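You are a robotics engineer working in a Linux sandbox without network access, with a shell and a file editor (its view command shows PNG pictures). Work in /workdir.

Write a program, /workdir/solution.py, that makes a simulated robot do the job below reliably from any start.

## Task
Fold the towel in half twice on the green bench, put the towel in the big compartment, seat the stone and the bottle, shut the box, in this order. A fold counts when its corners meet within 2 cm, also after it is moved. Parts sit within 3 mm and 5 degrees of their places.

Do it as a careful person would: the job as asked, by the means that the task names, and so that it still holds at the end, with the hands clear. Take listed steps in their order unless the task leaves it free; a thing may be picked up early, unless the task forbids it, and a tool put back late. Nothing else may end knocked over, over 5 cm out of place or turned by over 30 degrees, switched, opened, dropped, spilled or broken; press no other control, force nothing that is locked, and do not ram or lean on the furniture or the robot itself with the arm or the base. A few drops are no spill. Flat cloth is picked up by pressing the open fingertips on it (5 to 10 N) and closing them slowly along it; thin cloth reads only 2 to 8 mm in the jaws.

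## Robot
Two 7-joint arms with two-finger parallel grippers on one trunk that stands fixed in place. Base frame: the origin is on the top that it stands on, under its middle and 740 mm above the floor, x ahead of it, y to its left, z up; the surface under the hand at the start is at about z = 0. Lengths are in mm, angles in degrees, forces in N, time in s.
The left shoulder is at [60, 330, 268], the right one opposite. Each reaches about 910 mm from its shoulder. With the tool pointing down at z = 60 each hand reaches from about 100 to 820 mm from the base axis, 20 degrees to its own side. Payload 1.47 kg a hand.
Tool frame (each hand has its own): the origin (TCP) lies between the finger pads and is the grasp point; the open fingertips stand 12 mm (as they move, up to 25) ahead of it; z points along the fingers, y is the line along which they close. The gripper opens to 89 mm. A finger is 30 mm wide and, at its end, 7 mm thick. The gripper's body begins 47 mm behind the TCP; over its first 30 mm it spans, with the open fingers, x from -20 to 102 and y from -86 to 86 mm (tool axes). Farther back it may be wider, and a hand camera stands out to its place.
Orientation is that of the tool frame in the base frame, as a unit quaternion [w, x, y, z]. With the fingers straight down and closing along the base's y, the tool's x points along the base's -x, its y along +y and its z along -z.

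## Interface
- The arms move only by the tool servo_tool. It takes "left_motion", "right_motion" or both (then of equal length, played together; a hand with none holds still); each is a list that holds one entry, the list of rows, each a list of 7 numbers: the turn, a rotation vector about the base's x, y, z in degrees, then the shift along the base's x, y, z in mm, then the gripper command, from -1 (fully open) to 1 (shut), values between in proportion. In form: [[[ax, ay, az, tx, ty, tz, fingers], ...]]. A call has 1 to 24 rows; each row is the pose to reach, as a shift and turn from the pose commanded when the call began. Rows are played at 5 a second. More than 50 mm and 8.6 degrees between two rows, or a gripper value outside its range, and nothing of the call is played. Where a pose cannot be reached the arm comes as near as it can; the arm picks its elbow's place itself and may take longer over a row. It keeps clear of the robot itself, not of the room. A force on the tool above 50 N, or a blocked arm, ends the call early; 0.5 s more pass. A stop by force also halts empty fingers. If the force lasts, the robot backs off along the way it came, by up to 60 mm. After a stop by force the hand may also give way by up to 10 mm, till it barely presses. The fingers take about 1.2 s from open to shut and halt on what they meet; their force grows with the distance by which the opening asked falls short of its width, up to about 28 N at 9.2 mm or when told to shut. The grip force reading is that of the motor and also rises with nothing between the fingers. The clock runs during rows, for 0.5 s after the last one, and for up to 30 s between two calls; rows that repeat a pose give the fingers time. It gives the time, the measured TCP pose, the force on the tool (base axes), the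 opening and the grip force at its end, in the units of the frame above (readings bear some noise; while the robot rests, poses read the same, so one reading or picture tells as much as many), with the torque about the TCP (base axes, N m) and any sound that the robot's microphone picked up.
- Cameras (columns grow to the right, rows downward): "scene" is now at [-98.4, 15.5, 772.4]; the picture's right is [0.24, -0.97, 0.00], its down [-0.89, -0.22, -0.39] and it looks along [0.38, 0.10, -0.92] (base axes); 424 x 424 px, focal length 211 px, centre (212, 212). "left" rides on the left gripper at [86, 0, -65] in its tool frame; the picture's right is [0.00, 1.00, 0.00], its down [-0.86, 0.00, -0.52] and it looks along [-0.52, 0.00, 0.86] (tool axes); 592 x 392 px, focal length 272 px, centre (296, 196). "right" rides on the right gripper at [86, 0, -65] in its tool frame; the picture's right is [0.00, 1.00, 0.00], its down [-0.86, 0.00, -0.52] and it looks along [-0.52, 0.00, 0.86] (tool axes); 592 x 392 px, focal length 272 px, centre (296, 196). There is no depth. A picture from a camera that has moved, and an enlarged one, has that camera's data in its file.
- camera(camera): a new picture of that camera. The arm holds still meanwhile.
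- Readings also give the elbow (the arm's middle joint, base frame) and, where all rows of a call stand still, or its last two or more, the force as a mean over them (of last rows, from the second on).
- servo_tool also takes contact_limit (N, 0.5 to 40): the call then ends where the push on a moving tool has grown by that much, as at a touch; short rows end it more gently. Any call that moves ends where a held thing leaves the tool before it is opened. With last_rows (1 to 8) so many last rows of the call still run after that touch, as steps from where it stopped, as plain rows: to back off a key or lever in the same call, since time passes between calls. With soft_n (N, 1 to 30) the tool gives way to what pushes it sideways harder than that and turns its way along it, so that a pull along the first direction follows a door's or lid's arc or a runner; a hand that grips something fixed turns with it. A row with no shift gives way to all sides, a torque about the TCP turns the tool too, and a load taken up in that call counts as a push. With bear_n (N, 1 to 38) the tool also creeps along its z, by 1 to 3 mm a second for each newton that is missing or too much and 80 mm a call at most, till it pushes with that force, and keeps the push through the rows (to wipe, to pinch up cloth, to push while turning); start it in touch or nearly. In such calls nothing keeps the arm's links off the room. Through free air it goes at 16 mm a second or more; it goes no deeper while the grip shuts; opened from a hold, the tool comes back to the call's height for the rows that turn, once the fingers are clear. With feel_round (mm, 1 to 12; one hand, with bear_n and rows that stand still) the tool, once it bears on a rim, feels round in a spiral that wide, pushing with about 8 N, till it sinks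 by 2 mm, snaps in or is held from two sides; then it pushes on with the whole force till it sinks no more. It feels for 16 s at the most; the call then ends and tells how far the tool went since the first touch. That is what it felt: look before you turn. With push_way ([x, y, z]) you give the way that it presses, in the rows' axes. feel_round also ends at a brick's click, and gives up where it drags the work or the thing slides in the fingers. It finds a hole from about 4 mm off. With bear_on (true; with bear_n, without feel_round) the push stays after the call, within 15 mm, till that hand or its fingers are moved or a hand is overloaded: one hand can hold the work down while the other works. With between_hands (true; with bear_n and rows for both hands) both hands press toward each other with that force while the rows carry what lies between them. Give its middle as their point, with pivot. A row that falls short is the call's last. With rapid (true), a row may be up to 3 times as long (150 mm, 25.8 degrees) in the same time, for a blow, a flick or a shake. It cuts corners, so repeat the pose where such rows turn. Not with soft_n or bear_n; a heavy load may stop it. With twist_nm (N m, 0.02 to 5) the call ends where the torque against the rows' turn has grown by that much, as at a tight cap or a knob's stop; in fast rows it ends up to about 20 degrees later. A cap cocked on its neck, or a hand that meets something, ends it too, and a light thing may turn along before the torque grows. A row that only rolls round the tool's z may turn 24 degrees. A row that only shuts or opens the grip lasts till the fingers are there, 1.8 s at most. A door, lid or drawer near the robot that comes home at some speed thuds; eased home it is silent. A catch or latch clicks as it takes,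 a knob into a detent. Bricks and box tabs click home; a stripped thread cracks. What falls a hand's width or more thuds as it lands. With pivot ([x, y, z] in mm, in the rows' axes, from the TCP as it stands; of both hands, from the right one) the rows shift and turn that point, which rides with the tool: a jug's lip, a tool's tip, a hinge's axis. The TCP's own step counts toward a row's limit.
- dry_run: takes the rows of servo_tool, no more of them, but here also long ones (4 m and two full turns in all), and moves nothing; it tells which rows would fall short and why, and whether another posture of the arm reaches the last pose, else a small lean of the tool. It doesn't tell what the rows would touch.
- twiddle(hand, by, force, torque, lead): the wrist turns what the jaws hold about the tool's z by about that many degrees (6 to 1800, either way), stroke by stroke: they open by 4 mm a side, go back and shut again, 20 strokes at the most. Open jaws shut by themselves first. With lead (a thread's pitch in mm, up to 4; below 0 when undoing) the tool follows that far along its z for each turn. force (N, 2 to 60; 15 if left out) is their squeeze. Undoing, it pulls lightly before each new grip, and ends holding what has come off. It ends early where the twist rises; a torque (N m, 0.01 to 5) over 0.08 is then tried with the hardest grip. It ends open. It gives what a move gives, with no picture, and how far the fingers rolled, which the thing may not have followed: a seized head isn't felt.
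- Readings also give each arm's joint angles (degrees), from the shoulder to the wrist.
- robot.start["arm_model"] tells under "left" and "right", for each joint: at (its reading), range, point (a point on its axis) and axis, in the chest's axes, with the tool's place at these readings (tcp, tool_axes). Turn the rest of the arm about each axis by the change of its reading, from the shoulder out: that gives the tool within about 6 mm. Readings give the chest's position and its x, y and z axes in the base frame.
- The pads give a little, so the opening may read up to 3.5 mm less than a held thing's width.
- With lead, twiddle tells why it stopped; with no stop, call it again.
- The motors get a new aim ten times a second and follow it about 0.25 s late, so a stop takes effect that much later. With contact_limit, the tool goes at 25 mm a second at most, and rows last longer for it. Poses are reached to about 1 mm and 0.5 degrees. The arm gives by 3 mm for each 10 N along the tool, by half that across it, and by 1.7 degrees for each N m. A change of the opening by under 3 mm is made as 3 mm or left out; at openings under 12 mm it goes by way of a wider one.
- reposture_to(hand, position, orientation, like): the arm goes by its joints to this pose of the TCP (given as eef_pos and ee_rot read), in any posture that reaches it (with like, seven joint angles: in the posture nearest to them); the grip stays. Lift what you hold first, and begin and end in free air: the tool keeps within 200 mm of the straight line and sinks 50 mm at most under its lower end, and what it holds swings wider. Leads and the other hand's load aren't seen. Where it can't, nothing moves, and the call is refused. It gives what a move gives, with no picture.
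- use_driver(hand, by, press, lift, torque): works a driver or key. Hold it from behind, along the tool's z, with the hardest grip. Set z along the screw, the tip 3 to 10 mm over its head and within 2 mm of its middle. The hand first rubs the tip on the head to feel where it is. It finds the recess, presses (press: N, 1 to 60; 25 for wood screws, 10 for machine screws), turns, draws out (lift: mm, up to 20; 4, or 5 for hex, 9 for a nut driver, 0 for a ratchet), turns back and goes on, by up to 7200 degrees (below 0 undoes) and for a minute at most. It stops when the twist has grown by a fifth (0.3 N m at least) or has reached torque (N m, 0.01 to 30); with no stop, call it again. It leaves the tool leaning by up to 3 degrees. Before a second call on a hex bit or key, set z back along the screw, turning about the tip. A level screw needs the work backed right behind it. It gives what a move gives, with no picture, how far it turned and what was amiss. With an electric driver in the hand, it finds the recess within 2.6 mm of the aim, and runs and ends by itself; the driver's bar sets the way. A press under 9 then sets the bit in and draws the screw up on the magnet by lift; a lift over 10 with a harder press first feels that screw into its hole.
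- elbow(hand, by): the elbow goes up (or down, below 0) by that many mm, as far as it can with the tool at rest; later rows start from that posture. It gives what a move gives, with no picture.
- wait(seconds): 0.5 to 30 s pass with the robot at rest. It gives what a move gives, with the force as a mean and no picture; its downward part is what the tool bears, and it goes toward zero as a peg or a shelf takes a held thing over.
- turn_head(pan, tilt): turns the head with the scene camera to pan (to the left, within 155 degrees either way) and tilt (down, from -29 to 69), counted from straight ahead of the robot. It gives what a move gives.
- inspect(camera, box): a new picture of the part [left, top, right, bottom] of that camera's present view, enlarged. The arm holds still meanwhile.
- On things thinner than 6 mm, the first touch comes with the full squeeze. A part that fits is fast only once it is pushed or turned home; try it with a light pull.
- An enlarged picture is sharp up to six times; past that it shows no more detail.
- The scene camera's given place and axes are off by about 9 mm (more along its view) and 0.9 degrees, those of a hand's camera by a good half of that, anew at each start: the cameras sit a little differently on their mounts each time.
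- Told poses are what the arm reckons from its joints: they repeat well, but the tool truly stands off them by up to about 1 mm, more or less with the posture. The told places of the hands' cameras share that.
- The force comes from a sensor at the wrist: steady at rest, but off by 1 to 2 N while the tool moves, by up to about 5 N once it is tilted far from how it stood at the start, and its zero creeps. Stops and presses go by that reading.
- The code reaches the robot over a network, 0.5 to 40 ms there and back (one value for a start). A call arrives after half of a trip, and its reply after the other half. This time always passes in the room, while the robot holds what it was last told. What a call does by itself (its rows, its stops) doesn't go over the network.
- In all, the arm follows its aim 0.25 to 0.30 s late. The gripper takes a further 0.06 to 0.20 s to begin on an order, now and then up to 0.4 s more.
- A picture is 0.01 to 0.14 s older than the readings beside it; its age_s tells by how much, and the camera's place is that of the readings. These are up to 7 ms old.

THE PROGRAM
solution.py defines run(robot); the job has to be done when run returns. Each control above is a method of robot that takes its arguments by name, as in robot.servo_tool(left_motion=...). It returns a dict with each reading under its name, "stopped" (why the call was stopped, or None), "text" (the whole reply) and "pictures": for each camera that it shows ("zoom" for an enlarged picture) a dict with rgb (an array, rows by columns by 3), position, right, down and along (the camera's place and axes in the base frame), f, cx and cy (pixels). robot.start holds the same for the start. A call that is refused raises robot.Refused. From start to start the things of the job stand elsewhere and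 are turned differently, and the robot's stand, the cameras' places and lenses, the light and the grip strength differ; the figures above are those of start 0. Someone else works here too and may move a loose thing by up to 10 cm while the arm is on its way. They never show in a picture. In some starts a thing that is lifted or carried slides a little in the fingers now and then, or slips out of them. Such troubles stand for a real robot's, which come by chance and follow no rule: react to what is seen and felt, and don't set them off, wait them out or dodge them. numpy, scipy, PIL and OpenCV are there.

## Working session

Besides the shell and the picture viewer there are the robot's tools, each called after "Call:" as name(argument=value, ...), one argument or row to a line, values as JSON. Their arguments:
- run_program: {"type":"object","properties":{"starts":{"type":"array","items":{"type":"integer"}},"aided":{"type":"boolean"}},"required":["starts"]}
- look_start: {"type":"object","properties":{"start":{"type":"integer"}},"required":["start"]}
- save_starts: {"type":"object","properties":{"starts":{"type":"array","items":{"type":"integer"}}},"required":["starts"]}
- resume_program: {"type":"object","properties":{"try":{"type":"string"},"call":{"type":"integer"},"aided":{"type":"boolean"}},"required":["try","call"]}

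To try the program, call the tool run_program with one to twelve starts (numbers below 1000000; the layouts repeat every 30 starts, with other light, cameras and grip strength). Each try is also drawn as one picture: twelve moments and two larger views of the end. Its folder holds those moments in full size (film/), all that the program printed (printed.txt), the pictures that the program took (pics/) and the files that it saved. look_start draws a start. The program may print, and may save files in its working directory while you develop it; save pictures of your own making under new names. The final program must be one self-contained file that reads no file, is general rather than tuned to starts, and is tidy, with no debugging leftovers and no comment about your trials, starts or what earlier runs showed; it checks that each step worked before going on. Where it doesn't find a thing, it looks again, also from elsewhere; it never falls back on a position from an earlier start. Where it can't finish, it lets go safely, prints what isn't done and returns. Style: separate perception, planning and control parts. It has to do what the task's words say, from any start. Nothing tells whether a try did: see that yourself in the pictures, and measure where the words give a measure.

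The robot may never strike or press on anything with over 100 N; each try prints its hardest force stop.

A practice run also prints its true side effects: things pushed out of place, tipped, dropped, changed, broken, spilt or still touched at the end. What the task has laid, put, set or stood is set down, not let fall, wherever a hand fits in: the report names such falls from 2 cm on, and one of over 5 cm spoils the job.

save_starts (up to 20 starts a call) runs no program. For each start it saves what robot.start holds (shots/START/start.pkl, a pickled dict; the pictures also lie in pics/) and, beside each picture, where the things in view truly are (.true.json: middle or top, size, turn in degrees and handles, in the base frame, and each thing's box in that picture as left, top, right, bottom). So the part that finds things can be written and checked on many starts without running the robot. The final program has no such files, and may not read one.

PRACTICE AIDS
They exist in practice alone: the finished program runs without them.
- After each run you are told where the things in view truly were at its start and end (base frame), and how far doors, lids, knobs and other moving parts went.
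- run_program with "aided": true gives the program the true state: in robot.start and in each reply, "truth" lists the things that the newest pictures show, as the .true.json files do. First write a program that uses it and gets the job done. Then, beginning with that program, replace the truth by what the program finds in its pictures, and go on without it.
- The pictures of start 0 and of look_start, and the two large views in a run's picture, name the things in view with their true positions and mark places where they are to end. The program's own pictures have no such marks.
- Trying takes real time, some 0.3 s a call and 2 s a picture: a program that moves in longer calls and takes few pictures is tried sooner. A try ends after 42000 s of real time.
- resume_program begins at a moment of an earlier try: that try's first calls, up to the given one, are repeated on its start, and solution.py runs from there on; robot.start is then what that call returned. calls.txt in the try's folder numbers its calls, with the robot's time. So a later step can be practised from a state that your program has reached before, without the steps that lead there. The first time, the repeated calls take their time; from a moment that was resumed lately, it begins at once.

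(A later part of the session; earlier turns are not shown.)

Call:
run_program(
  starts=[516,525,510,528,534],
  aided=true,
)

```text
start 516: the program ran to its end; ended at 309 s after 201 calls; force stops 0; side effects: none; picture: runs/228_start516/film.png
truly, at the start (base frame, mm): towel middle [362.0, -228.0, 15.0], its own corners [[379.0, -208.0, 1.0], [401.0, -161.0, 12.0], [402.0, -211.0, 26.0], [313.0, -344.0, 1.0]], 28% lying open; green bench top [199.0, -209.0, 0.0], turned 96.0 degrees; big compartment top [193.0, 124.0, 6.0], turned -162.0 degrees; cleaning kit box middle [203.0, 95.0, 31.0], turned -162.0 degrees; oilstone middle [477.0, -340.0, 13.0], turned -31.0 degrees; dropper bottle middle [473.0, -469.0, 23.0], turned -20.0 degrees; kit box lid middle [307.0, -517.0, 20.0], turned 172.0 degrees
truly, at the end (base frame, mm): towel middle [362.0, -228.0, 15.0], its own corners [[379.0, -208.0, 1.0], [401.0, -161.0, 12.0], [402.0, -211.0, 26.0], [313.0, -344.0, 1.0]], 28% lying open; green bench top [199.0, -209.0, 0.0], turned 96.0 degrees; big compartment top [193.0, 124.0, 6.0], turned -162.0 degrees; cleaning kit box middle [202.0, 95.0, 31.0], turned -162.0 degrees; oilstone middle [231.0, -378.0, 13.0], turned -31.0 degrees; dropper bottle middle [430.0, -358.0, 23.0], turned -66.0 degrees; kit box lid middle [202.0, 95.0, 76.0], turned -162.0 degrees; yellow plug middle [205.0, 757.0, 7.0], turned -174.0 degrees; red plug middle [284.0, 770.0, 7.0], turned -174.0 degrees
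!the lid is not in the fingers r24 off[-1. -1.] yaw0.0 tilt0 h-0.0 F[ 0.4 -0.1 -2.3]| ok r0 off[ 0. -1.] yaw0.0 tilt0 h0.1 F[ 0.4 -0.6 -2.6]| ok 306

start 525: the program ran to its end; ended at 343 s after 214 calls; force stops 0; side effects: none; picture: runs/228_start525/film.png
truly, at the start (base frame, mm): towel middle [230.0, -130.0, 16.0], its own corners [[249.0, -126.0, 1.0], [281.0, -99.0, 27.0], [282.0, -97.0, 27.0], [156.0, -223.0, 1.0]], 26% lying open; green bench top [156.0, -174.0, 0.0], turned 96.0 degrees; big compartment top [244.0, 143.0, 6.0], turned 128.0 degrees; cleaning kit box middle [220.0, 124.0, 31.0], turned 128.0 degrees; oilstone middle [446.0, -339.0, 13.0], turned -32.0 degrees; kit box lid middle [327.0, -545.0, 20.0], turned 85.0 degrees
truly, at the end (base frame, mm): towel middle [230.0, -130.0, 16.0], its own corners [[249.0, -126.0, 1.0], [281.0, -99.0, 27.0], [282.0, -97.0, 27.0], [156.0, -223.0, 1.0]], 26% lying open; green bench top [156.0, -174.0, 0.0], turned 96.0 degrees; big compartment top [248.0, 147.0, 6.0], turned 128.0 degrees; cleaning kit box middle [224.0, 128.0, 31.0], turned 128.0 degrees; dropper bottle middle [192.0, -363.0, 23.0], turned 122.0 degrees; kit box lid middle [225.0, 128.0, 76.0], turned -52.0 degrees
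r0 off[1. 1.] yaw0.0 tilt0 h1.1 F[ 0.   0.3 -3.2]| ok r0 off[-1.  3.] yaw0.0 tilt0 h1.8 F[ 0.2 -0.1 -2.8]| ok r14 off[-3.  1.] yaw0.0 tilt0 h3.5 F[-0.1  0.5 -1.9]| ok 361

start 510: the program ran to its end; ended at 274 s after 164 calls; force stops 0; side effects: none; picture: runs/228_start510/film.png
truly, at the start (base frame, mm): towel middle [200.0, 112.0, 16.0], its own corners [[180.0, 106.0, 1.0], [164.0, 37.0, 12.0], [151.0, 84.0, 24.0], [236.0, 231.0, 1.0]], 26% lying open; green bench top [274.0, 111.0, 0.0], turned -90.0 degrees; big compartment top [255.0, -162.0, 6.0], turned -37.0 degrees; cleaning kit box middle [273.0, -138.0, 31.0], turned -37.0 degrees; oilstone middle [38.0, 120.0, 13.0], turned 156.0 degrees; dropper bottle middle [71.0, 542.0, 23.0], turned 163.0 degrees; kit box lid middle [284.0, 424.0, 20.0], turned -29.0 degrees
truly, at the end (base frame, mm): towel middle [200.0, 112.0, 16.0], its own corners [[180.0, 106.0, 1.0], [164.0, 37.0, 12.0], [151.0, 84.0, 24.0], [236.0, 231.0, 1.0]], 26% lying open; green bench top [274.0, 111.0, 0.0], turned -90.0 degrees; big compartment top [247.0, -162.0, 6.0], turned -36.0 degrees; cleaning kit box middle [266.0, -137.0, 31.0], turned -36.0 degrees; oilstone middle [328.0, 261.0, 13.0], turned 156.0 degrees; kit box lid middle [318.0, 492.0, 20.0], turned 69.0 degrees; red plug middle [93.0, -855.0, 7.0], turned 0.0 degrees
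l34 off[ 5. -2.] yaw0.0 tilt0 h3.2 F[-0.4 -0.1 -2.9]| ok 283

start 528: the program ran to its end; ended at 155 s after 101 calls; force stops 0; side effects: none; picture: runs/228_start528/film.png
truly, at the start (base frame, mm): towel middle [288.0, -200.0, 16.0], its own corners [[313.0, -198.0, 1.0], [343.0, -189.0, 24.0], [335.0, -154.0, 21.0], [227.0, -262.0, 1.0]], 25% lying open; green bench top [186.0, -147.0, 0.0], turned 95.0 degrees; big compartment top [186.0, 105.0, 6.0], turned -83.0 degrees; cleaning kit box middle [217.0, 109.0, 31.0], turned -83.0 degrees; oilstone middle [432.0, -174.0, 13.0], turned -177.0 degrees; dropper bottle middle [425.0, -412.0, 23.0], turned -4.0 degrees; kit box lid middle [289.0, -551.0, 20.0], turned -171.0 degrees
truly, at the end (base frame, mm): towel middle [289.0, -200.0, 16.0], its own corners [[314.0, -198.0, 1.0], [343.0, -189.0, 24.0], [335.0, -153.0, 21.0], [227.0, -262.0, 1.0]], 25% lying open; green bench top [186.0, -147.0, 0.0], turned 95.0 degrees; big compartment top [186.0, 105.0, 6.0], turned -83.0 degrees; cleaning kit box middle [217.0, 109.0, 31.0], turned -83.0 degrees; oilstone middle [432.0, -174.0, 13.0], turned -177.0 degrees; dropper bottle middle [351.0, -45.0, 23.0], turned -143.0 degrees; kit box lid middle [289.0, -551.0, 20.0], turned -171.0 degrees; yellow plug middle [193.0, 819.0, 7.0], turned -175.0 degrees; red plug middle [272.0, 832.0, 7.0], turned -175.0 degrees
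setup !out of reach r353 z14 !stopped in row 7 (right hand) r351 z14 ok 163

start 534: the program ran to its end; ended at 393 s after 219 calls; force stops 0; side effects: towel bottle on the floor; picture: runs/228_start534/film.png
truly, at the start (base frame, mm): towel middle [278.0, 194.0, 16.0], its own corners [[304.0, 187.0, 1.0], [350.0, 227.0, 14.0], [340.0, 217.0, 15.0], [173.0, 157.0, 1.0]], 28% lying open; green bench top [180.0, 173.0, 0.0], turned 83.0 degrees; cleaning kit box middle [280.0, 525.0, 31.0], turned 76.0 degrees; oilstone middle [394.0, 19.0, 13.0], turned 101.0 degrees; dropper bottle middle [341.0, -384.0, 23.0], turned -58.0 degrees; kit box lid middle [213.0, -147.0, 20.0], turned 94.0 degrees
truly, at the end (base frame, mm): towel middle [278.0, 194.0, 16.0], its own corners [[304.0, 187.0, 1.0], [350.0, 227.0, 14.0], [340.0, 217.0, 15.0], [173.0, 157.0, 1.0]], 28% lying open; green bench top [180.0, 173.0, 0.0], turned 83.0 degrees; big compartment top [311.0, 517.0, 6.0], turned 76.0 degrees; cleaning kit box middle [280.0, 525.0, 31.0], turned 76.0 degrees; oilstone middle [394.0, 19.0, 13.0], turned 101.0 degrees; dropper bottle middle [-306.0, -1192.0, -726.0], turned 28.0 degrees; kit box lid middle [213.0, -147.0, 20.0], turned 94.0 degrees
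setup !out of reach !the bottle was not found !the bottle was not found !the bottle was not found 368
```

```bash
cd /workdir && python3 dev/build.py final && python3 dev/chk.py u
```

```text
unused ['run']
```

```bash
cd /workdir && for s in 528 534; do grep -n "TEXT\|STOP\|TROUBLE" runs/228_start$s/log.txt | head -5 | cut -c1-420; done; for s in 525 510; do grep "INHAND lid\|high\|SLID\|box" runs/228_start$s/log.txt | cut -c1-170 | tail -22; done
```

```text
1:[61 89s] TEXT right hand out of reach, row 2 (row 2: the arm would meet the robot's body; short by 10.0 mm and 0.0 degrees) [ 55.4 -30.8  -0.4 140.1  -0.2  70.7   0.2] [  4.8 -11.2  -0.8 157.5  -6.1  85.8  35.3]
2:[61 90s] TROUBLE out of reach
3:[64 93s] TEXT heard: thud
4:[75 108s] STOP servo_tool stopped in row 7 (right hand): the held thing left the tool
5:[75 108s] TEXT heard: thud
1:[63 90s] TEXT right hand out of reach, row 13 (row 13: the arm would meet the other arm; short by 6.0 mm and 3.0 degrees) [ 55.3 -30.6  -0.3 140.   -0.2  70.6   0.2] [ 65.5  28.9   3.8  95.7  37.3  59.7 127.4]
2:[63 93s] TROUBLE out of reach
3:[65 96s] TEXT heard: thud, thud, thud
4:[118 202s] TROUBLE the bottle was not found
5:[165 296s] TROUBLE the bottle was not found
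[79 127s] box again [0. 0.] 0.0
[82 130s] box again [0. 0.] 0.0
[86 135s] high 1.1 [ 0.   0.3 -3.2] [0.4 0.  1.1]
[87 137s] high -0.4 [-1.  -0.5  8.3] [ 0.5  0.8 -0.4]
[111 173s] SLID [ 2.7  0.  -4.3  0.  -0.8 -0.4]
[139 218s] box again [0. 0.] 0.0
[142 220s] box again [0. 0.] 0.0
[146 225s] high 1.8 [ 0.2 -0.1 -2.8] [ 0.2 -0.5  1.8]
[147 227s] high -0.8 [-0.4 -2.   7.5] [-0.1 -1.1 -0.8]
[171 264s] SLID [ 4.7  0.  -1.  -0.5 -0.4 -0.9]
[201 312s] box again [0. 0.] 0.0
[204 314s] box again [0. 0.] 0.0
[208 319s] high 3.46 [-0.1  0.5 -1.9] [-0.6  0.5  3.5]
[209 336s] high -5.45 [-4.   2.4  3.3] [ 5.4  2.1 -5.4]
[63 87s] SLID [ 0.   0.  -0.5  0.5  6.1  0. ]
[63 87s] box again [0. 0.] 0.0
[66 90s] box again [0. 0.] 0.0
[70 95s] high 3.24 [-0.4 -0.1 -2.9] [-0.8 -0.9  3.2]
[71 112s] high -3.68 [ 1.3 -3.4  4.3] [-10.6   1.2  -3.7]
```

```bash
cd /workdir && python3 - <<'EOF'
import sys; sys.path.insert(0, '/workdir/dev')
from ed import *
sub('g_parts', '(0, 30, 50), (-0.2 * (not thing.upright), 0.12))', '(0, 30, 50), (0.0, 0.12) + (-0.2,) * (not thing.upright))')
sub('g_parts', '    worth = np.where(margins > 0, np.minimum(margins, 15) - costs, -np.inf)', '    worth = np.where(margins > 0, 2 * np.minimum(margins, 20) - costs, -np.inf)')
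EOF
cat > dev/e99.py <<'EOF'
PEEK = False
def run(robot):
    import os
    n = int(os.getcwd().split('start')[-1].split('/')[0]); T = lambda: time.time() - _S['t0']
    place = Workplace(robot); packer = Packer(place); place.survey(); arms = place.arms; out = []
    place.towel = Towel([place.overlook()], place.bench)
    tr = lambda k: _S['truth'][NAMES[k]]
    room = place.room.without('bottle'); b0 = place.things['bottle'].centre
    foot, a = max(((np.array([60., 330 * s]), a) for s in (1, -1) for a in range(-60, 61, 10)), key=lambda fa: min(room.clearance(fa[0] + 175 * direction(fa[1])), 85) - norm(fa[0] - b0) / 30 - abs(fa[1]) / 20)
    spot = foot + 125 * direction(a)
    try:
        packer._take('bottle', lambda t: plan_carry(t, standing((foot + 165 * direction(a))[None].repeat(24, 0), np.arange(0, 360, 15.)), np.zeros(24), place.room) or plan_relay(t, place.things['box'], place.room)); h = packer.hand
        packer._set_down(standing(packer.held.centre, packer.held.yaw)); c = place.things['bottle'].centre; u = unit(foot - c)
        # tip it over sideways, then roll it to the foot
        def push(p, way, z, dist, step):
            Y, P = np.array(list(itertools.product(heading(way) + np.array([90, -90]), (0, 20, -20)))).T; A = tool_axes(Y, P); tools = Pose(at_height(p, z + 4) - 25 * A[..., 2], A)
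            m = np.array([np.minimum(*(access(k, tools.shifted(at_height(way * d, 0.)), room.with_flat_towel(), 0., 60.) for d in (0, dist))) for k in HANDS]); i, j = np.unravel_index(m.argmax(), m.shape); k = HANDS[i]
            place.rest(other(k)); arms.grip({k: 0.}); place.travel(k, tools[j].at(125.)); arms.move({k: tools[j]}, step=20., settle=1, lenient=True); arms.shift(k, at_height(way * dist, 0.), step=step, lenient=True); arms.move({k: tools[j].at(125.)}, lenient=True)
        w = left_of(u) * (1 if left_of(u) @ (1, -np.sign(foot[1])) > 0 else -1)
        push(c - 30 * w, w, 30., 42., 12.); t = place.measure('bottle'); c = t.centre; u = unit(foot - c); out.append(f'lying {not t.upright} r{norm(c - foot):.0f}')
        push(c - 36 * u, u, 10., min(norm(c - foot) + 36 - 140, 80), 22.); place.things['bottle'] = Thing('bottle', lying(foot - 95 * u, t.yaw))
    except Trouble as t: out.append(f'setup !{t}'[:40]); packer.free_hand()
    for _ in range(6):
        if T() > 330: break
        try:
            place.measure('bottle'); b = tr('bottle'); out.append(f"r{norm(b['centre'][:2] - foot):.0f} z{b['centre'][2]:.0f}")
            packer.put_aside('bottle', lambda t: plan_relay(t, place.things['box'], place.room)); out.append('ok'); break
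        except Trouble as t: out.append(f'!{t}'[:30])
    print(*out, f"{T():.0f}")
EOF
python3 dev/build.py; sh dev/b.sh dev/cloth.py dev/e99.py; python3 dev/chk.py; cd dev; cat > t124.py <<'EOF'
from lay import *
import time
L=layouts(); room,things=room_of(L[18]); room=room.without('stone','bottle','lid'); box=things['box'].prism
cases=[(np.array([145.,-297]),-133.),(np.array([138.,-330]),90.),(np.array([100.,-262]),150.),(np.array([120.,-385]),50.),(box.outward((0,148)),box.yaw),(box.outward((117,0)),box.yaw+90),(np.array([65.,-5]),90.)]
for c,y in cases:
    th=Thing('bottle',lying(c,y)); t0=time.time(); n=plan_nudge(th,room)
    print(c, n and (n[0], n[1].axes[:,2], n[1].outward([0,0,25.])-np.r_[c,0], n[2]), f'{time.time()-t0:.1f}s')
EOF
timeout 200 python3 t124.py
```

```text
[ 145. -297.] ('right', array([-0.74,  0.26, -0.62]), array([ 3.49, 19.2 , 34.37]), array([36.37, 21.  ,  0.  ])) 0.4s
[ 138. -330.] ('right', array([-0.34,  0.71, -0.62]), array([ 8.55,  3.35, 34.37]), array([42.,  0.,  0.])) 0.4s
[ 100. -262.] ('right', array([-0.78,  0.06, -0.62]), array([ 1.37,  9.08, 34.37]), array([21.  , 36.37,  0.  ])) 0.4s
[ 120. -385.] ('right', array([ 0.26,  0.74, -0.62]), array([ 8.89, -4.12, 34.37]), array([ 29.7, -29.7,   0. ])) 0.4s
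[198.39 253.55] None 0.0s
[332.8  121.17] ('left', array([-0.26,  0.  , -0.97]), array([-17.83,  -7.44,  30.81]), array([-42.,   0.,   0.])) 0.5s
[65. -5.] ('left', array([-0.52,  0.59, -0.61]), array([-1.88, -2.43, 39.02]), array([ 10.87, -40.57,   0.  ])) 0.4s
```

```bash
cd /workdir && ls && ls dev | head -150 && wc -l src/* solution.py
```

```text
dev
pics
runs
shots
solution.py
src
src_v1
src_v10
src_v11
src_v12
src_v13
src_v14
src_v15
src_v16
src_v17
src_v18
src_v19
src_v2
src_v3
src_v4
src_v5
src_v6
src_v7
src_v8
src_v9
start0
__pycache__
air.py
air0.py
all.py
b.sh
bite.py
bite2.py
build.py
calib.py
calib2.py
calib3.py
calib4.py
cat.py
chk.py
cloth.py
colors.py
course9.pkl
cs.py
cu.py
data
e1.py
e10.py
e11.py
e12.py
e2.py
e20.py
e21.py
e22.py
e23.py
e24.py
e3.py
e30.py
e31.py
e32.py
e33.py
e34.py
e35.py
e36.py
e37.py
e38.py
e39.py
e4.py
e40.py
e41.py
e42.py
e43.py
e44.py
e45.py
e46.py
e47.py
e48.py
e49.py
e5.py
e50.py
e51.py
e52.py
e53.py
e54.py
e55.py
e6.py
e7.py
e75.py
e76.py
e8.py
e9.py
e93.py
e96.py
e97.py
e98.py
e99.py
ed.py
edge1.py
fake.py
feas.py
final_227.py
fl.py
fs.py
heap.py
hk.py
hooks.py
iklog.pkl
iktest.py
kn.py
last.sh
lay.py
lg.sh
lg2.sh
lib.py
logs.sh
m.png
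m1.png
m2.png
maps.png
maps.py
maps2.py
mont.py
nop.py
off.py
p1.py
p2.py
p3.py
pl1.py
pv.py
queue.json
r1.py
r2.py
res.py
rigid.py
sc1.py
seen.py
sh.py
show.py
side.py
space.py
st.py
st1.py
st2.py
st3.py
stow.py
survey.py
survey0.png
survey1.png
sv.py
t1.py
t10.py
t11.py
t12.py
t120.py
t121.py
t122.py
t123.py
t124.py
t13.py
t14.py
t15.py
t16.py
t17.py
t18.py
t19.py
t2.py
t20.py
t21.py
t22.py
t23.py
t24.py
t25.py
t26.py
t27.py
t3.py
t4.py
   266 src/a_head.py
   107 src/b_view.py
   335 src/c_edges.py
   203 src/d_towel.py
   142 src/e_arm.py
   126 src/f_route.py
   210 src/g_parts.py
   816 src/g_strokes.py
   442 src/h_control.py
   286 src/i_parts.py
   123 src/i_unfurl.py
   395 src/j_folder.py
    38 src/k_job.py
  3660 solution.py
  7149 total
```

```bash
cd /workdir && cp solution.py dev/exp_e99_build.py && python3 dev/build.py final && python3 dev/chk.py u; wc -l solution.py; grep -n "truth\|open(\|imwrite\|\.save(" solution.py | head; sed -n 1,60p solution.py
```

```text
unused ['run']
3447 solution.py
2309:    def open(self, hand):
2498:                    self.arms.open(hand)
2627:        self.arms.open(hand)
"""Fold the towel twice, pack the cleaning kit and shut its box.

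Lengths are in mm and angles in degrees, in the robot's base frame, unless a name says otherwise.
The file has four parts: perception (pictures to poses), planning (poses to motions),
control (motions to robot calls) and the job, which ties them together step by step.
"""
import contextlib
import copy
import itertools
import re
from dataclasses import dataclass, field, replace
from functools import cached_property, partial, reduce

import cv2
import numpy as np
from scipy import ndimage
from scipy.optimize import least_squares, minimize
from scipy.spatial.transform import Rotation
from scipy.stats import siegelslopes

HANDS = ("left", "right")
SIDES = {"left": 1, "right": -1}
UP = np.array([0.0, 0.0, 1.0])
FULL_OPENING = 89.0


class Trouble(Exception):
    """A step did not work out; the caller may look again and retry."""


class Blocked(Trouble):
    """An arm did not get through its move."""


SETBACKS = (Trouble, ValueError, IndexError, cv2.error)  # the last three come from fits to a picture that shows too little


# ======================================================================================
# Geometry shared by all parts
# ======================================================================================

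def other(hand):
    return HANDS[hand == "left"]


def unit(vector):
    vector = np.asarray(vector, float)
    return vector / np.maximum(np.linalg.norm(vector, axis=-1, keepdims=True), 1e-9)


def norm(vector):
    return np.linalg.norm(vector, axis=-1)


def heading(vector):
    vector = np.asarray(vector, float)
    return np.degrees(np.arctan2(vector[..., 1], vector[..., 0]))


def direction(angle):
```

Call:
run_program(
  starts=[541,544,547,550],
)

```text
start 541: the program ran to its end; ended at 765 s after 465 calls; force stops 0; side effects: none; picture: runs/229_start541/film.png
truly, at the start (base frame, mm): towel middle [238.0, -217.0, 16.0], its own corners [[220.0, -220.0, 1.0], [170.0, -253.0, 15.0], [188.0, -258.0, 22.0], [314.0, -128.0, 1.0]], 28% lying open; green bench top [283.0, -219.0, 0.0], turned -91.0 degrees; cleaning kit box middle [173.0, -586.0, 31.0], turned -38.0 degrees; oilstone middle [55.0, -127.0, 13.0], turned 38.0 degrees; kit box lid middle [391.0, 21.0, 20.0], turned 170.0 degrees
truly, at the end (base frame, mm): green bench top [283.0, -219.0, 0.0], turned -91.0 degrees; cleaning kit box middle [173.0, -587.0, 31.0], turned -38.0 degrees; dropper bottle middle [189.0, -485.0, 31.0], turned 117.0 degrees; kit box lid middle [173.0, -588.0, 76.0], turned -38.0 degrees
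Trying again: the stone is not in the fingers.

start 544: the program ran to its end; ended at 901 s after 533 calls; force stops 0; side effects: none; picture: runs/229_start544/film.png
truly, at the start (base frame, mm): towel middle [258.0, -100.0, 17.0], its own corners [[274.0, -101.0, 1.0], [311.0, -44.0, 6.0], [302.0, -35.0, 6.0], [199.0, -192.0, 1.0]], 26% lying open; green bench top [172.0, -148.0, 0.0], turned 93.0 degrees; big compartment top [274.0, 177.0, 6.0], turned -132.0 degrees; cleaning kit box middle [297.0, 156.0, 31.0], turned -132.0 degrees; oilstone middle [435.0, -209.0, 13.0], turned 27.0 degrees; dropper bottle middle [230.0, -328.0, 23.0], turned -27.0 degrees; kit box lid middle [255.0, -597.0, 20.0], turned 80.0 degrees
truly, at the end (base frame, mm): towel middle [278.0, 179.0, 14.0], its own corners [[271.0, 88.0, 14.0], [261.0, 80.0, 9.0], [264.0, 79.0, 14.0], [268.0, 80.0, 13.0]], 25% lying open; green bench top [172.0, -148.0, 0.0], turned 93.0 degrees; big compartment top [272.0, 175.0, 6.0], turned -132.0 degrees; cleaning kit box middle [295.0, 154.0, 31.0], turned -132.0 degrees; oilstone middle [335.0, 67.0, 21.0], turned 47.0 degrees; dropper bottle middle [396.0, 130.0, 31.0], turned -174.0 degrees; kit box lid middle [296.0, 154.0, 76.0], turned -132.0 degrees; blue plug middle [384.0, 825.0, 7.0], turned -177.0 degrees
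Trying again: the second corner of the towel was not caught.

start 547: the program ran to its end; ended at 726 s after 438 calls; force stops 0; side effects: none; picture: runs/229_start547/film.png
truly, at the start (base frame, mm): towel middle [245.0, 151.0, 14.0], its own corners [[224.0, 144.0, 1.0], [199.0, 108.0, 24.0], [198.0, 90.0, 19.0], [312.0, 257.0, 1.0]], 29% lying open; green bench top [304.0, 104.0, 0.0], turned -94.0 degrees; big compartment top [284.0, -271.0, 6.0], turned -39.0 degrees; cleaning kit box middle [303.0, -247.0, 31.0], turned -39.0 degrees; oilstone middle [70.0, 151.0, 13.0], turned 37.0 degrees; kit box lid middle [407.0, 464.0, 20.0], turned -141.0 degrees
truly, at the end (base frame, mm): towel middle [276.0, -264.0, 10.0], its own corners [[373.0, -266.0, 12.0], [378.0, -268.0, 7.0], [381.0, -266.0, 8.0], [376.0, -269.0, 10.0]], 27% lying open; green bench top [304.0, 104.0, 0.0], turned -94.0 degrees; cleaning kit box middle [303.0, -247.0, 31.0], turned -39.0 degrees; kit box lid middle [304.0, -248.0, 76.0], turned -39.0 degrees; yellow plug middle [144.0, -849.0, 7.0], turned -4.0 degrees; red plug middle [64.0, -849.0, 7.0], turned -4.0 degrees

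start 550: the program ran to its end; ended at 1089 s after 658 calls; force stops 0; side effects: none; picture: runs/229_start550/film.png
truly, at the start (base frame, mm): towel middle [313.0, -142.0, 18.0], its own corners [[331.0, -134.0, 1.0], [345.0, -89.0, 25.0], [344.0, -82.0, 29.0], [264.0, -241.0, 1.0]], 26% lying open; green bench top [162.0, -165.0, 0.0], turned 87.0 degrees; big compartment top [221.0, 153.0, 6.0], turned -110.0 degrees; cleaning kit box middle [250.0, 142.0, 31.0], turned -110.0 degrees; oilstone middle [295.0, -299.0, 13.0], turned -113.0 degrees; dropper bottle middle [298.0, -406.0, 23.0], turned -178.0 degrees; kit box lid middle [95.0, -567.0, 20.0], turned -38.0 degrees
truly, at the end (base frame, mm): towel middle [229.0, 153.0, 10.0], its own corners [[138.0, 129.0, 12.0], [130.0, 115.0, 7.0], [132.0, 120.0, 8.0], [134.0, 119.0, 10.0]], 26% lying open; green bench top [162.0, -165.0, 0.0], turned 87.0 degrees; big compartment top [221.0, 153.0, 6.0], turned -110.0 degrees; cleaning kit box middle [250.0, 142.0, 31.0], turned -110.0 degrees; oilstone middle [320.0, 77.0, 21.0], turned 70.0 degrees; dropper bottle middle [352.0, 159.0, 31.0], turned -16.0 degrees; kit box lid middle [250.0, 143.0, 76.0], turned 70.0 degrees; blue plug middle [471.0, 781.0, 7.0], turned 177.0 degrees
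Trying again: stopped in row 5 (right hand): the held thing left the tool.
Trying again: stopped in row 5 (right hand): the held thing left the tool.
Trying again: stopped in row 8 (right hand): the held thing left the tool.
Trying again: stopped in row 7 (right hand): the held thing left the tool.
```

```bash
cd /workdir && cp solution.py dev/final_229.py && cp -r src src_v20 && ls runs/229_start541 runs/229_start541/pics | tail -50; cat dev/pv.py
```

```text
414_right.json
414_right.png
417_right.json
417_right.png
425_right.json
425_right.png
427_right.json
427_right.png
429_right.json
429_right.png
433_right.json
433_right.png
436_right.json
436_right.png
438_right.json
438_right.png
441_scene.json
441_scene.png
442_zoom.json
442_zoom.png
443_zoom.json
443_zoom.png
444_zoom.json
444_zoom.png
448_left.json
448_left.png
454_right.json
454_right.png
459_right.json
459_right.png
466_right.json
466_right.png
469_right.json
469_right.png
478_right.json
478_right.png
480_right.json
480_right.png
482_right.json
482_right.png
485_right.json
485_right.png
490_right.json
490_right.png
497_right.json
497_right.png
500_right.json
500_right.png
509_right.json
509_right.png
import sys,glob,json,cv2,numpy as np,os
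# pv.py RUN first last [low]: hand pictures between two calls
def pics(run):
    out=[]
    for f in glob.glob(f'/workdir/runs/{run}/pics/*.json'):
        b=os.path.basename(f)[:-5]; out.append((int(b.split('_')[0]),b.split('_')[1],f))
    return sorted(out)
def sheet(items,cols,H):
    ims=[]
    for tag,f in items:
        im=cv2.imread(f[:-4]+'png'); im=cv2.resize(im,(int(im.shape[1]*H/im.shape[0]),H),interpolation=cv2.INTER_AREA); cv2.putText(im,tag,(4,14),0,.5,(0,255,255)); ims.append(im)
    w=max(i.shape[1] for i in ims); ims=[np.pad(i,((0,0),(0,w-i.shape[1]),(0,0))) for i in ims]
    while len(ims)%cols: ims.append(0*ims[0])
    cv2.imwrite('/workdir/dev/m.png',np.vstack([np.hstack(ims[i:i+cols]) for i in range(0,len(ims),cols)]))
if __name__=='__main__':
    run=sys.argv[1]; items=[]
    for a in sys.argv[2:]:
        r=run
        if ':' in a: s,a=a.split(':'); r=run.split('start')[0]+'start'+s
        lo,hi=(map(int,a.split('-')) if '-' in a else (int(a),int(a)))
        items+=[(f'{r[-3:]}:{n}',f) for n,c,f in pics(r) if lo<=n<=hi]
    sheet(items,int(os.environ.get('N',4)),int(os.environ.get('H',240)))
```

View /workdir/runs/229_start541/film.png

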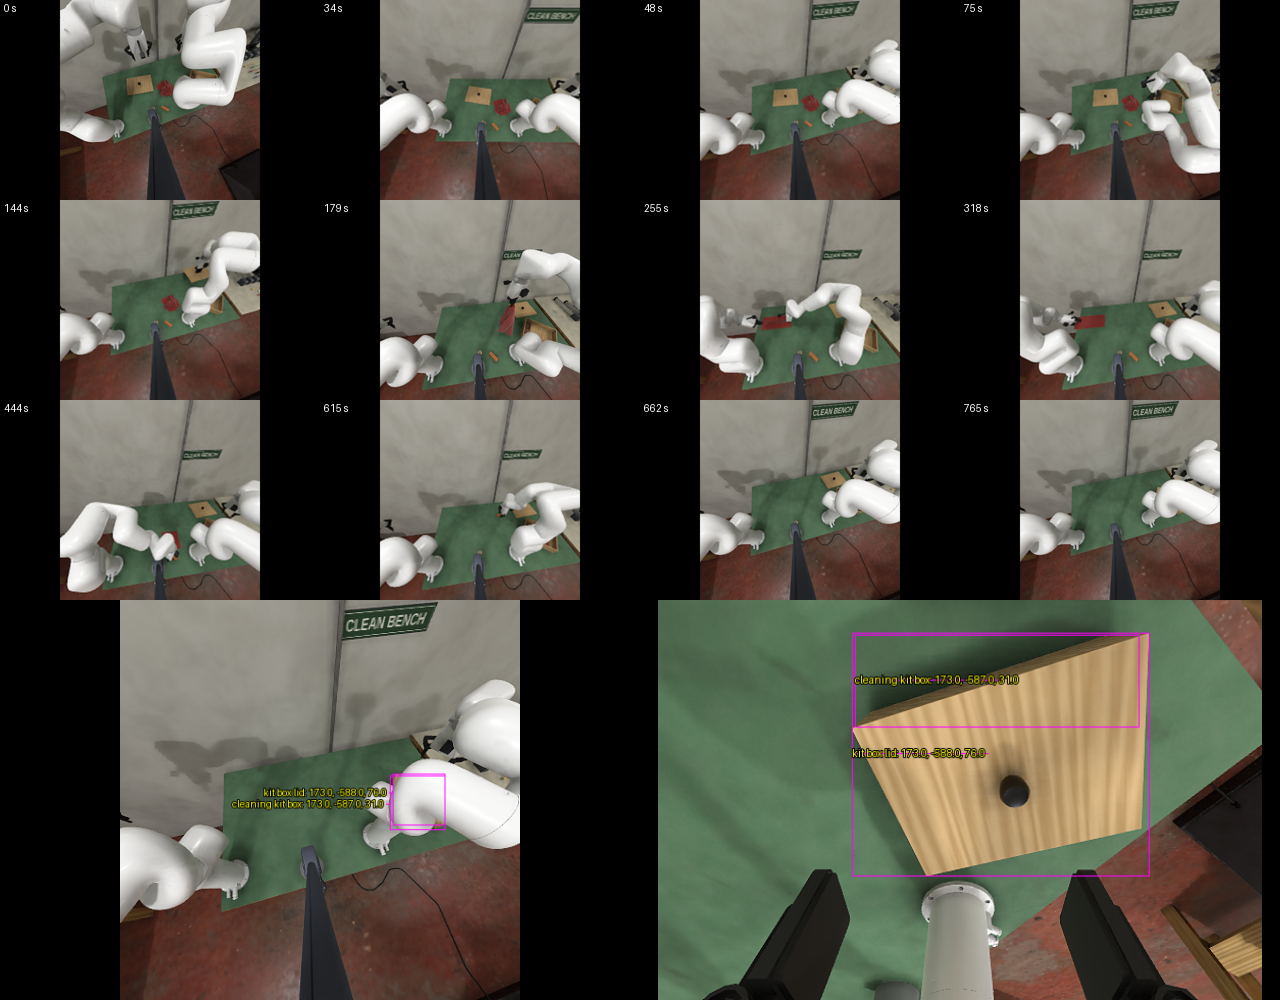

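```bash
cd /workdir && python3 - <<'E'
import glob,json,os
for f in sorted(glob.glob('runs/229_start541/pics/*.json')):
    n=int(os.path.basename(f).split('_')[0])
    if n>=360:
        d=json.load(open(f)); print(os.path.basename(f),[round(x) for x in d['position']] if 'position' in d else d.keys())
E
```

```text
364_right.json [197, -686, 183]
380_right.json [182, -578, 360]
382_right.json [163, -602, 360]
384_right.json [358, -244, 290]
387_right.json [182, -578, 360]
390_right.json [380, -144, 171]
399_right.json [366, -262, 290]
401_right.json [162, -591, 361]
404_right.json [421, -397, 184]
410_right.json [418, -398, 93]
414_right.json [334, -601, 191]
417_right.json [333, -601, 138]
425_right.json [179, -576, 380]
427_right.json [-68, -578, 290]
429_right.json [182, -578, 360]
433_right.json [-198, -736, 149]
436_right.json [-95, -764, 290]
438_right.json [49, -769, 255]
441_scene.json [-92, -18, 778]
442_zoom.json [-92, -18, 778]
443_zoom.json [-92, -18, 778]
444_zoom.json [-92, -18, 778]
448_left.json [99, -20, 289]
454_right.json [210, -26, 150]
459_right.json [211, -27, 60]
466_right.json [173, -603, 158]
469_right.json [173, -600, 110]
478_right.json [176, -575, 380]
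480_right.json [473, -583, 360]
482_right.json [185, -583, 360]
485_right.json [536, -528, 217]
490_right.json [536, -528, 107]
497_right.json [87, -598, 272]
500_right.json [88, -598, 198]
509_right.json [182, -578, 380]
```

```bash
cd /workdir && N=2 H=420 python3 dev/pv.py 229_start541 364 380 478 482
```

```text
(no output)
```

View /workdir/dev/m.png

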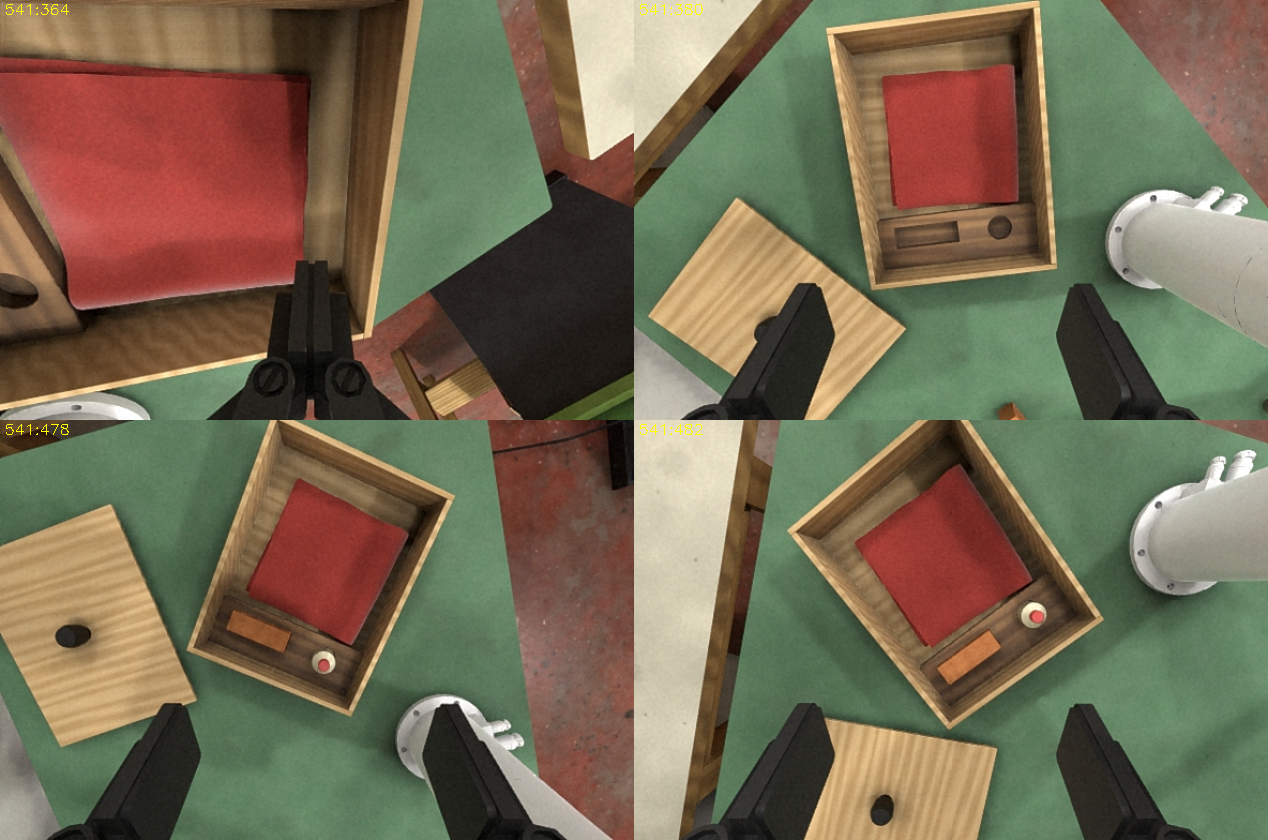

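Call:
run_program(
  starts=[553,556,559,562,565,568],
)

```text
start 553: the program ran to its end; ended at 943 s after 587 calls; force stops 0; side effects: none; picture: runs/230_start553/film.png
truly, at the start (base frame, mm): towel middle [204.0, -130.0, 17.0], its own corners [[186.0, -134.0, 1.0], [167.0, -165.0, 19.0], [150.0, -185.0, 16.0], [255.0, -27.0, 1.0]], 26% lying open; green bench top [280.0, -114.0, 0.0], turned -89.0 degrees; cleaning kit box middle [282.0, -375.0, 31.0], turned -25.0 degrees; oilstone middle [319.0, 101.0, 13.0], turned -16.0 degrees; dropper bottle middle [62.0, 117.0, 23.0], turned 156.0 degrees; kit box lid middle [274.0, 273.0, 20.0], turned -79.0 degrees
truly, at the end (base frame, mm): towel middle [257.0, -403.0, 10.0], its own corners [[351.0, -369.0, 12.0], [353.0, -383.0, 7.0], [357.0, -376.0, 8.0], [357.0, -373.0, 10.0]], 27% lying open; green bench top [280.0, -114.0, 0.0], turned -89.0 degrees; cleaning kit box middle [284.0, -377.0, 31.0], turned -25.0 degrees; kit box lid middle [283.0, -376.0, 76.0], turned -25.0 degrees
Trying again: stopped in row 9 (right hand): the held thing left the tool.
Trying again: stopped in row 5 (right hand): the held thing left the tool.
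Trying again: stopped in row 5 (right hand): the held thing left the tool.

start 556: the program ran to its end; ended at 1999 s after 1179 calls; force stops 0; side effects: none; picture: runs/230_start556/film.png
truly, at the start (base frame, mm): towel middle [292.0, -169.0, 16.0], its own corners [[313.0, -167.0, 1.0], [352.0, -137.0, 18.0], [347.0, -132.0, 24.0], [219.0, -271.0, 1.0]], 28% lying open; green bench top [201.0, -202.0, 0.0], turned 94.0 degrees; big compartment top [217.0, 79.0, 6.0], turned -149.0 degrees; cleaning kit box middle [233.0, 52.0, 31.0], turned -149.0 degrees; oilstone middle [459.0, -191.0, 13.0], turned -173.0 degrees; dropper bottle middle [413.0, -310.0, 23.0], turned 96.0 degrees; kit box lid middle [342.0, -531.0, 20.0], turned -152.0 degrees
truly, at the end (base frame, mm): towel middle [220.0, 89.0, 10.0], its own corners [[190.0, -11.0, 11.0], [186.0, -3.0, 13.0], [187.0, -7.0, 7.0], [188.0, -8.0, 9.0]], 27% lying open; green bench top [201.0, -202.0, 0.0], turned 94.0 degrees; big compartment top [216.0, 79.0, 6.0], turned -149.0 degrees; cleaning kit box middle [232.0, 52.0, 31.0], turned -149.0 degrees; oilstone middle [245.0, -42.0, 21.0], turned 31.0 degrees; dropper bottle middle [322.0, 0.0, 31.0], turned 125.0 degrees; kit box lid middle [231.0, 53.0, 76.0], turned 31.0 degrees
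Trying again: the towel is not in the fingers.
Trying again: stopped in row 5 (right hand): the held thing left the tool.
Trying again: stopped in row 13 (left hand): the held thing left the tool.
Trying again: no hand gets at the bottle.
Trying again: out of reach.
Trying again: stopped in row 8 (right hand): the held thing left the tool.

start 559: the program ran to its end; ended at 1340 s after 793 calls; force stops 0; side effects: none; picture: runs/230_start559/film.png
truly, at the start (base frame, mm): towel middle [291.0, -171.0, 14.0], its own corners [[273.0, -173.0, 1.0], [237.0, -217.0, 13.0], [243.0, -240.0, 10.0], [372.0, -79.0, 1.0]], 30% lying open; green bench top [314.0, -164.0, 0.0], turned -87.0 degrees; cleaning kit box middle [255.0, -574.0, 31.0], turned -89.0 degrees; oilstone middle [37.0, 219.0, 13.0], turned 171.0 degrees; dropper bottle middle [377.0, -21.0, 23.0], turned -50.0 degrees; kit box lid middle [258.0, 199.0, 20.0], turned 176.0 degrees
truly, at the end (base frame, mm): towel middle [216.0, -579.0, 10.0], its own corners [[296.0, -514.0, 7.0], [280.0, -506.0, 12.0], [290.0, -511.0, 11.0], [294.0, -513.0, 10.0]], 26% lying open; green bench top [314.0, -164.0, 0.0], turned -87.0 degrees; cleaning kit box middle [256.0, -574.0, 31.0], turned -89.0 degrees; oilstone middle [345.0, -610.0, 21.0], turned -89.0 degrees; kit box lid middle [256.0, -573.0, 76.0], turned 91.0 degrees
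Trying again: stopped in row 8 (right hand): the held thing left the tool.
Trying again: stopped in row 7 (right hand): the held thing left the tool.

start 562: the program ran to its end; ended at 1112 s after 682 calls; force stops 0; side effects: none; picture: runs/230_start562/film.png
truly, at the start (base frame, mm): towel middle [278.0, -277.0, 19.0], its own corners [[294.0, -270.0, 1.0], [310.0, -207.0, 19.0], [319.0, -240.0, 30.0], [246.0, -376.0, 1.0]], 22% lying open; green bench top [158.0, -229.0, 0.0], turned 88.0 degrees; big compartment top [240.0, 37.0, 6.0], turned -51.0 degrees; cleaning kit box middle [264.0, 57.0, 31.0], turned -51.0 degrees; oilstone middle [415.0, -192.0, 13.0], turned 100.0 degrees; dropper bottle middle [451.0, -282.0, 23.0], turned -4.0 degrees; kit box lid middle [254.0, -577.0, 20.0], turned 39.0 degrees
truly, at the end (base frame, mm): towel middle [236.0, 37.0, 13.0], its own corners [[331.0, 30.0, 9.0], [334.0, 26.0, 7.0], [332.0, 29.0, 14.0], [335.0, 30.0, 11.0]], 26% lying open; green bench top [158.0, -229.0, 0.0], turned 88.0 degrees; big compartment top [240.0, 37.0, 6.0], turned -51.0 degrees; cleaning kit box middle [264.0, 57.0, 31.0], turned -51.0 degrees; oilstone middle [355.0, 83.0, 21.0], turned -50.0 degrees; kit box lid middle [264.0, 56.0, 76.0], turned -51.0 degrees; red plug middle [373.0, 731.0, 7.0], turned 178.0 degrees; blue plug middle [452.0, 723.0, 7.0], turned 178.0 degrees
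Trying again: the hem of the towel stands across the fingers.
Trying again: the stone does not go into its place.
Trying again: stopped in row 5 (left hand): the held thing left the tool.
Trying again: stopped in row 5 (right hand): the held thing left the tool.
Trying again: stopped in row 8 (right hand): the held thing left the tool.

start 565: the program ran to its end; ended at 871 s after 521 calls; force stops 0; side effects: none; picture: runs/230_start565/film.png
truly, at the start (base frame, mm): towel middle [309.0, -152.0, 14.0], its own corners [[325.0, -143.0, 1.0], [342.0, -78.0, 10.0], [341.0, -101.0, 17.0], [271.0, -264.0, 1.0]], 28% lying open; green bench top [164.0, -169.0, 0.0], turned 85.0 degrees; big compartment top [321.0, 110.0, 6.0], turned 84.0 degrees; cleaning kit box middle [290.0, 114.0, 31.0], turned 84.0 degrees; oilstone middle [426.0, -600.0, 13.0], turned -58.0 degrees; dropper bottle middle [336.0, -308.0, 23.0], turned -172.0 degrees; kit box lid middle [148.0, -547.0, 20.0], turned -177.0 degrees
truly, at the end (base frame, mm): towel middle [315.0, 112.0, 10.0], its own corners [[372.0, 37.0, 13.0], [375.0, 27.0, 7.0], [374.0, 28.0, 9.0], [378.0, 35.0, 10.0]], 27% lying open; green bench top [164.0, -169.0, 0.0], turned 85.0 degrees; cleaning kit box middle [289.0, 110.0, 31.0], turned 84.0 degrees; kit box lid middle [288.0, 111.0, 76.0], turned -96.0 degrees; blue plug middle [506.0, 767.0, 7.0], turned 175.0 degrees
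Trying again: the lid does not go into its place.

start 568: the program ran to its end; ended at 7255 s after 4133 calls; force stops 0; side effects: none; picture: runs/230_start568/film.png
truly, at the start (base frame, mm): towel middle [126.0, -90.0, 16.0], its own corners [[108.0, -99.0, 1.0], [107.0, -163.0, 3.0], [78.0, -126.0, 25.0], [173.0, 28.0, 1.0]], 27% lying open; green bench top [256.0, -39.0, 0.0], turned -93.0 degrees; big compartment top [322.0, -353.0, 6.0], turned 105.0 degrees; cleaning kit box middle [293.0, -361.0, 31.0], turned 105.0 degrees; oilstone middle [29.0, 122.0, 13.0], turned 65.0 degrees; dropper bottle middle [210.0, 126.0, 23.0], turned -133.0 degrees; kit box lid middle [308.0, 345.0, 20.0], turned -141.0 degrees
truly, at the end (base frame, mm): towel middle [332.0, 75.0, 4.0], its own corners [[438.0, 203.0, 2.0], [435.0, 206.0, 1.0], [374.0, -88.0, 6.0], [365.0, -86.0, 12.0]], 50% lying open; green bench top [256.0, -39.0, 0.0], turned -93.0 degrees; big compartment top [323.0, -353.0, 6.0], turned 105.0 degrees; cleaning kit box middle [293.0, -361.0, 31.0], turned 105.0 degrees; oilstone middle [88.0, -538.0, 13.0], turned -161.0 degrees; dropper bottle middle [493.0, -555.0, 23.0], turned -89.0 degrees; kit box lid middle [495.0, 390.0, 20.0], turned 6.0 degrees
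Trying again: the hem of the towel was not scooped up whole.
Trying again: the towel is not in the fingers.
Trying again: the towel is not in the fingers.
Trying again: the towel is not in the fingers.
Trying again: the towel is not in the fingers.
Trying again: the hem of the towel was lost.
Trying again: the second corner of the towel was not caught.
Trying again: the hem of the towel stands across the fingers.
Trying again: the second corner of the towel was not caught.
Not done: fold the towel and put it in the box; seat the stone; seat the bottle; shut the box (its folds did not come out neat).
```

```bash
cd /workdir && cmp solution.py dev/final_229.py && echo same && timeout 60 python3 - <<'E'
import sys,json,itertools,numpy as np
sys.path.insert(0,'dev')
from pv import pics,sheet
items=[]
for run in ['229_start547','230_start553','230_start559','230_start562','230_start565','230_start556']:
    high=[(n,f) for n,c,f in pics(run) if c in('left','right') and abs(json.load(open(f))['position'][2]-380)<3]
    n,f=high[-2]; items.append((f'{run[-3:]}:{n}',f)); print(run,[h[0] for h in high])
    if run.endswith('565'): n,f=high[-3]; extra=(f'565:{n}',f)
items[-1]=extra
sheet(items,3,340)
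C={544:[[271,88,14],[261,80,9],[264,79,14],[268,80,13]],547:[[373,-266,12],[378,-268,7],[381,-266,8],[376,-269,10]],550:[[138,129,12],[130,115,7],[132,120,8],[134,119,10]],553:[[351,-369,12],[353,-383,7],[357,-376,8],[357,-373,10]],556:[[190,-11,11],[186,-3,13],[187,-7,7],[188,-8,9]],559:[[296,-514,7],[280,-506,12],[290,-511,11],[294,-513,10]],562:[[331,30,9],[334,26,7],[332,29,14],[335,30,11]],565:[[372,37,13],[375,27,7],[374,28,9],[378,35,10]]}
for k,c in C.items(): print(k,round(max(np.linalg.norm(np.subtract(a,b)) for a,b in itertools.combinations(c,2)),1))
E
```

```text
same
229_start547 [408, 438, 482]
230_start553 [574, 606, 635]
230_start559 [790, 818, 848]
230_start562 [609, 689, 732]
230_start565 [439, 480, 565]
230_start556 [908, 1183, 1237]
544 13.7
547 8.9
550 16.9
553 15.0
556 9.2
559 18.6
562 7.9
565 12.0
```

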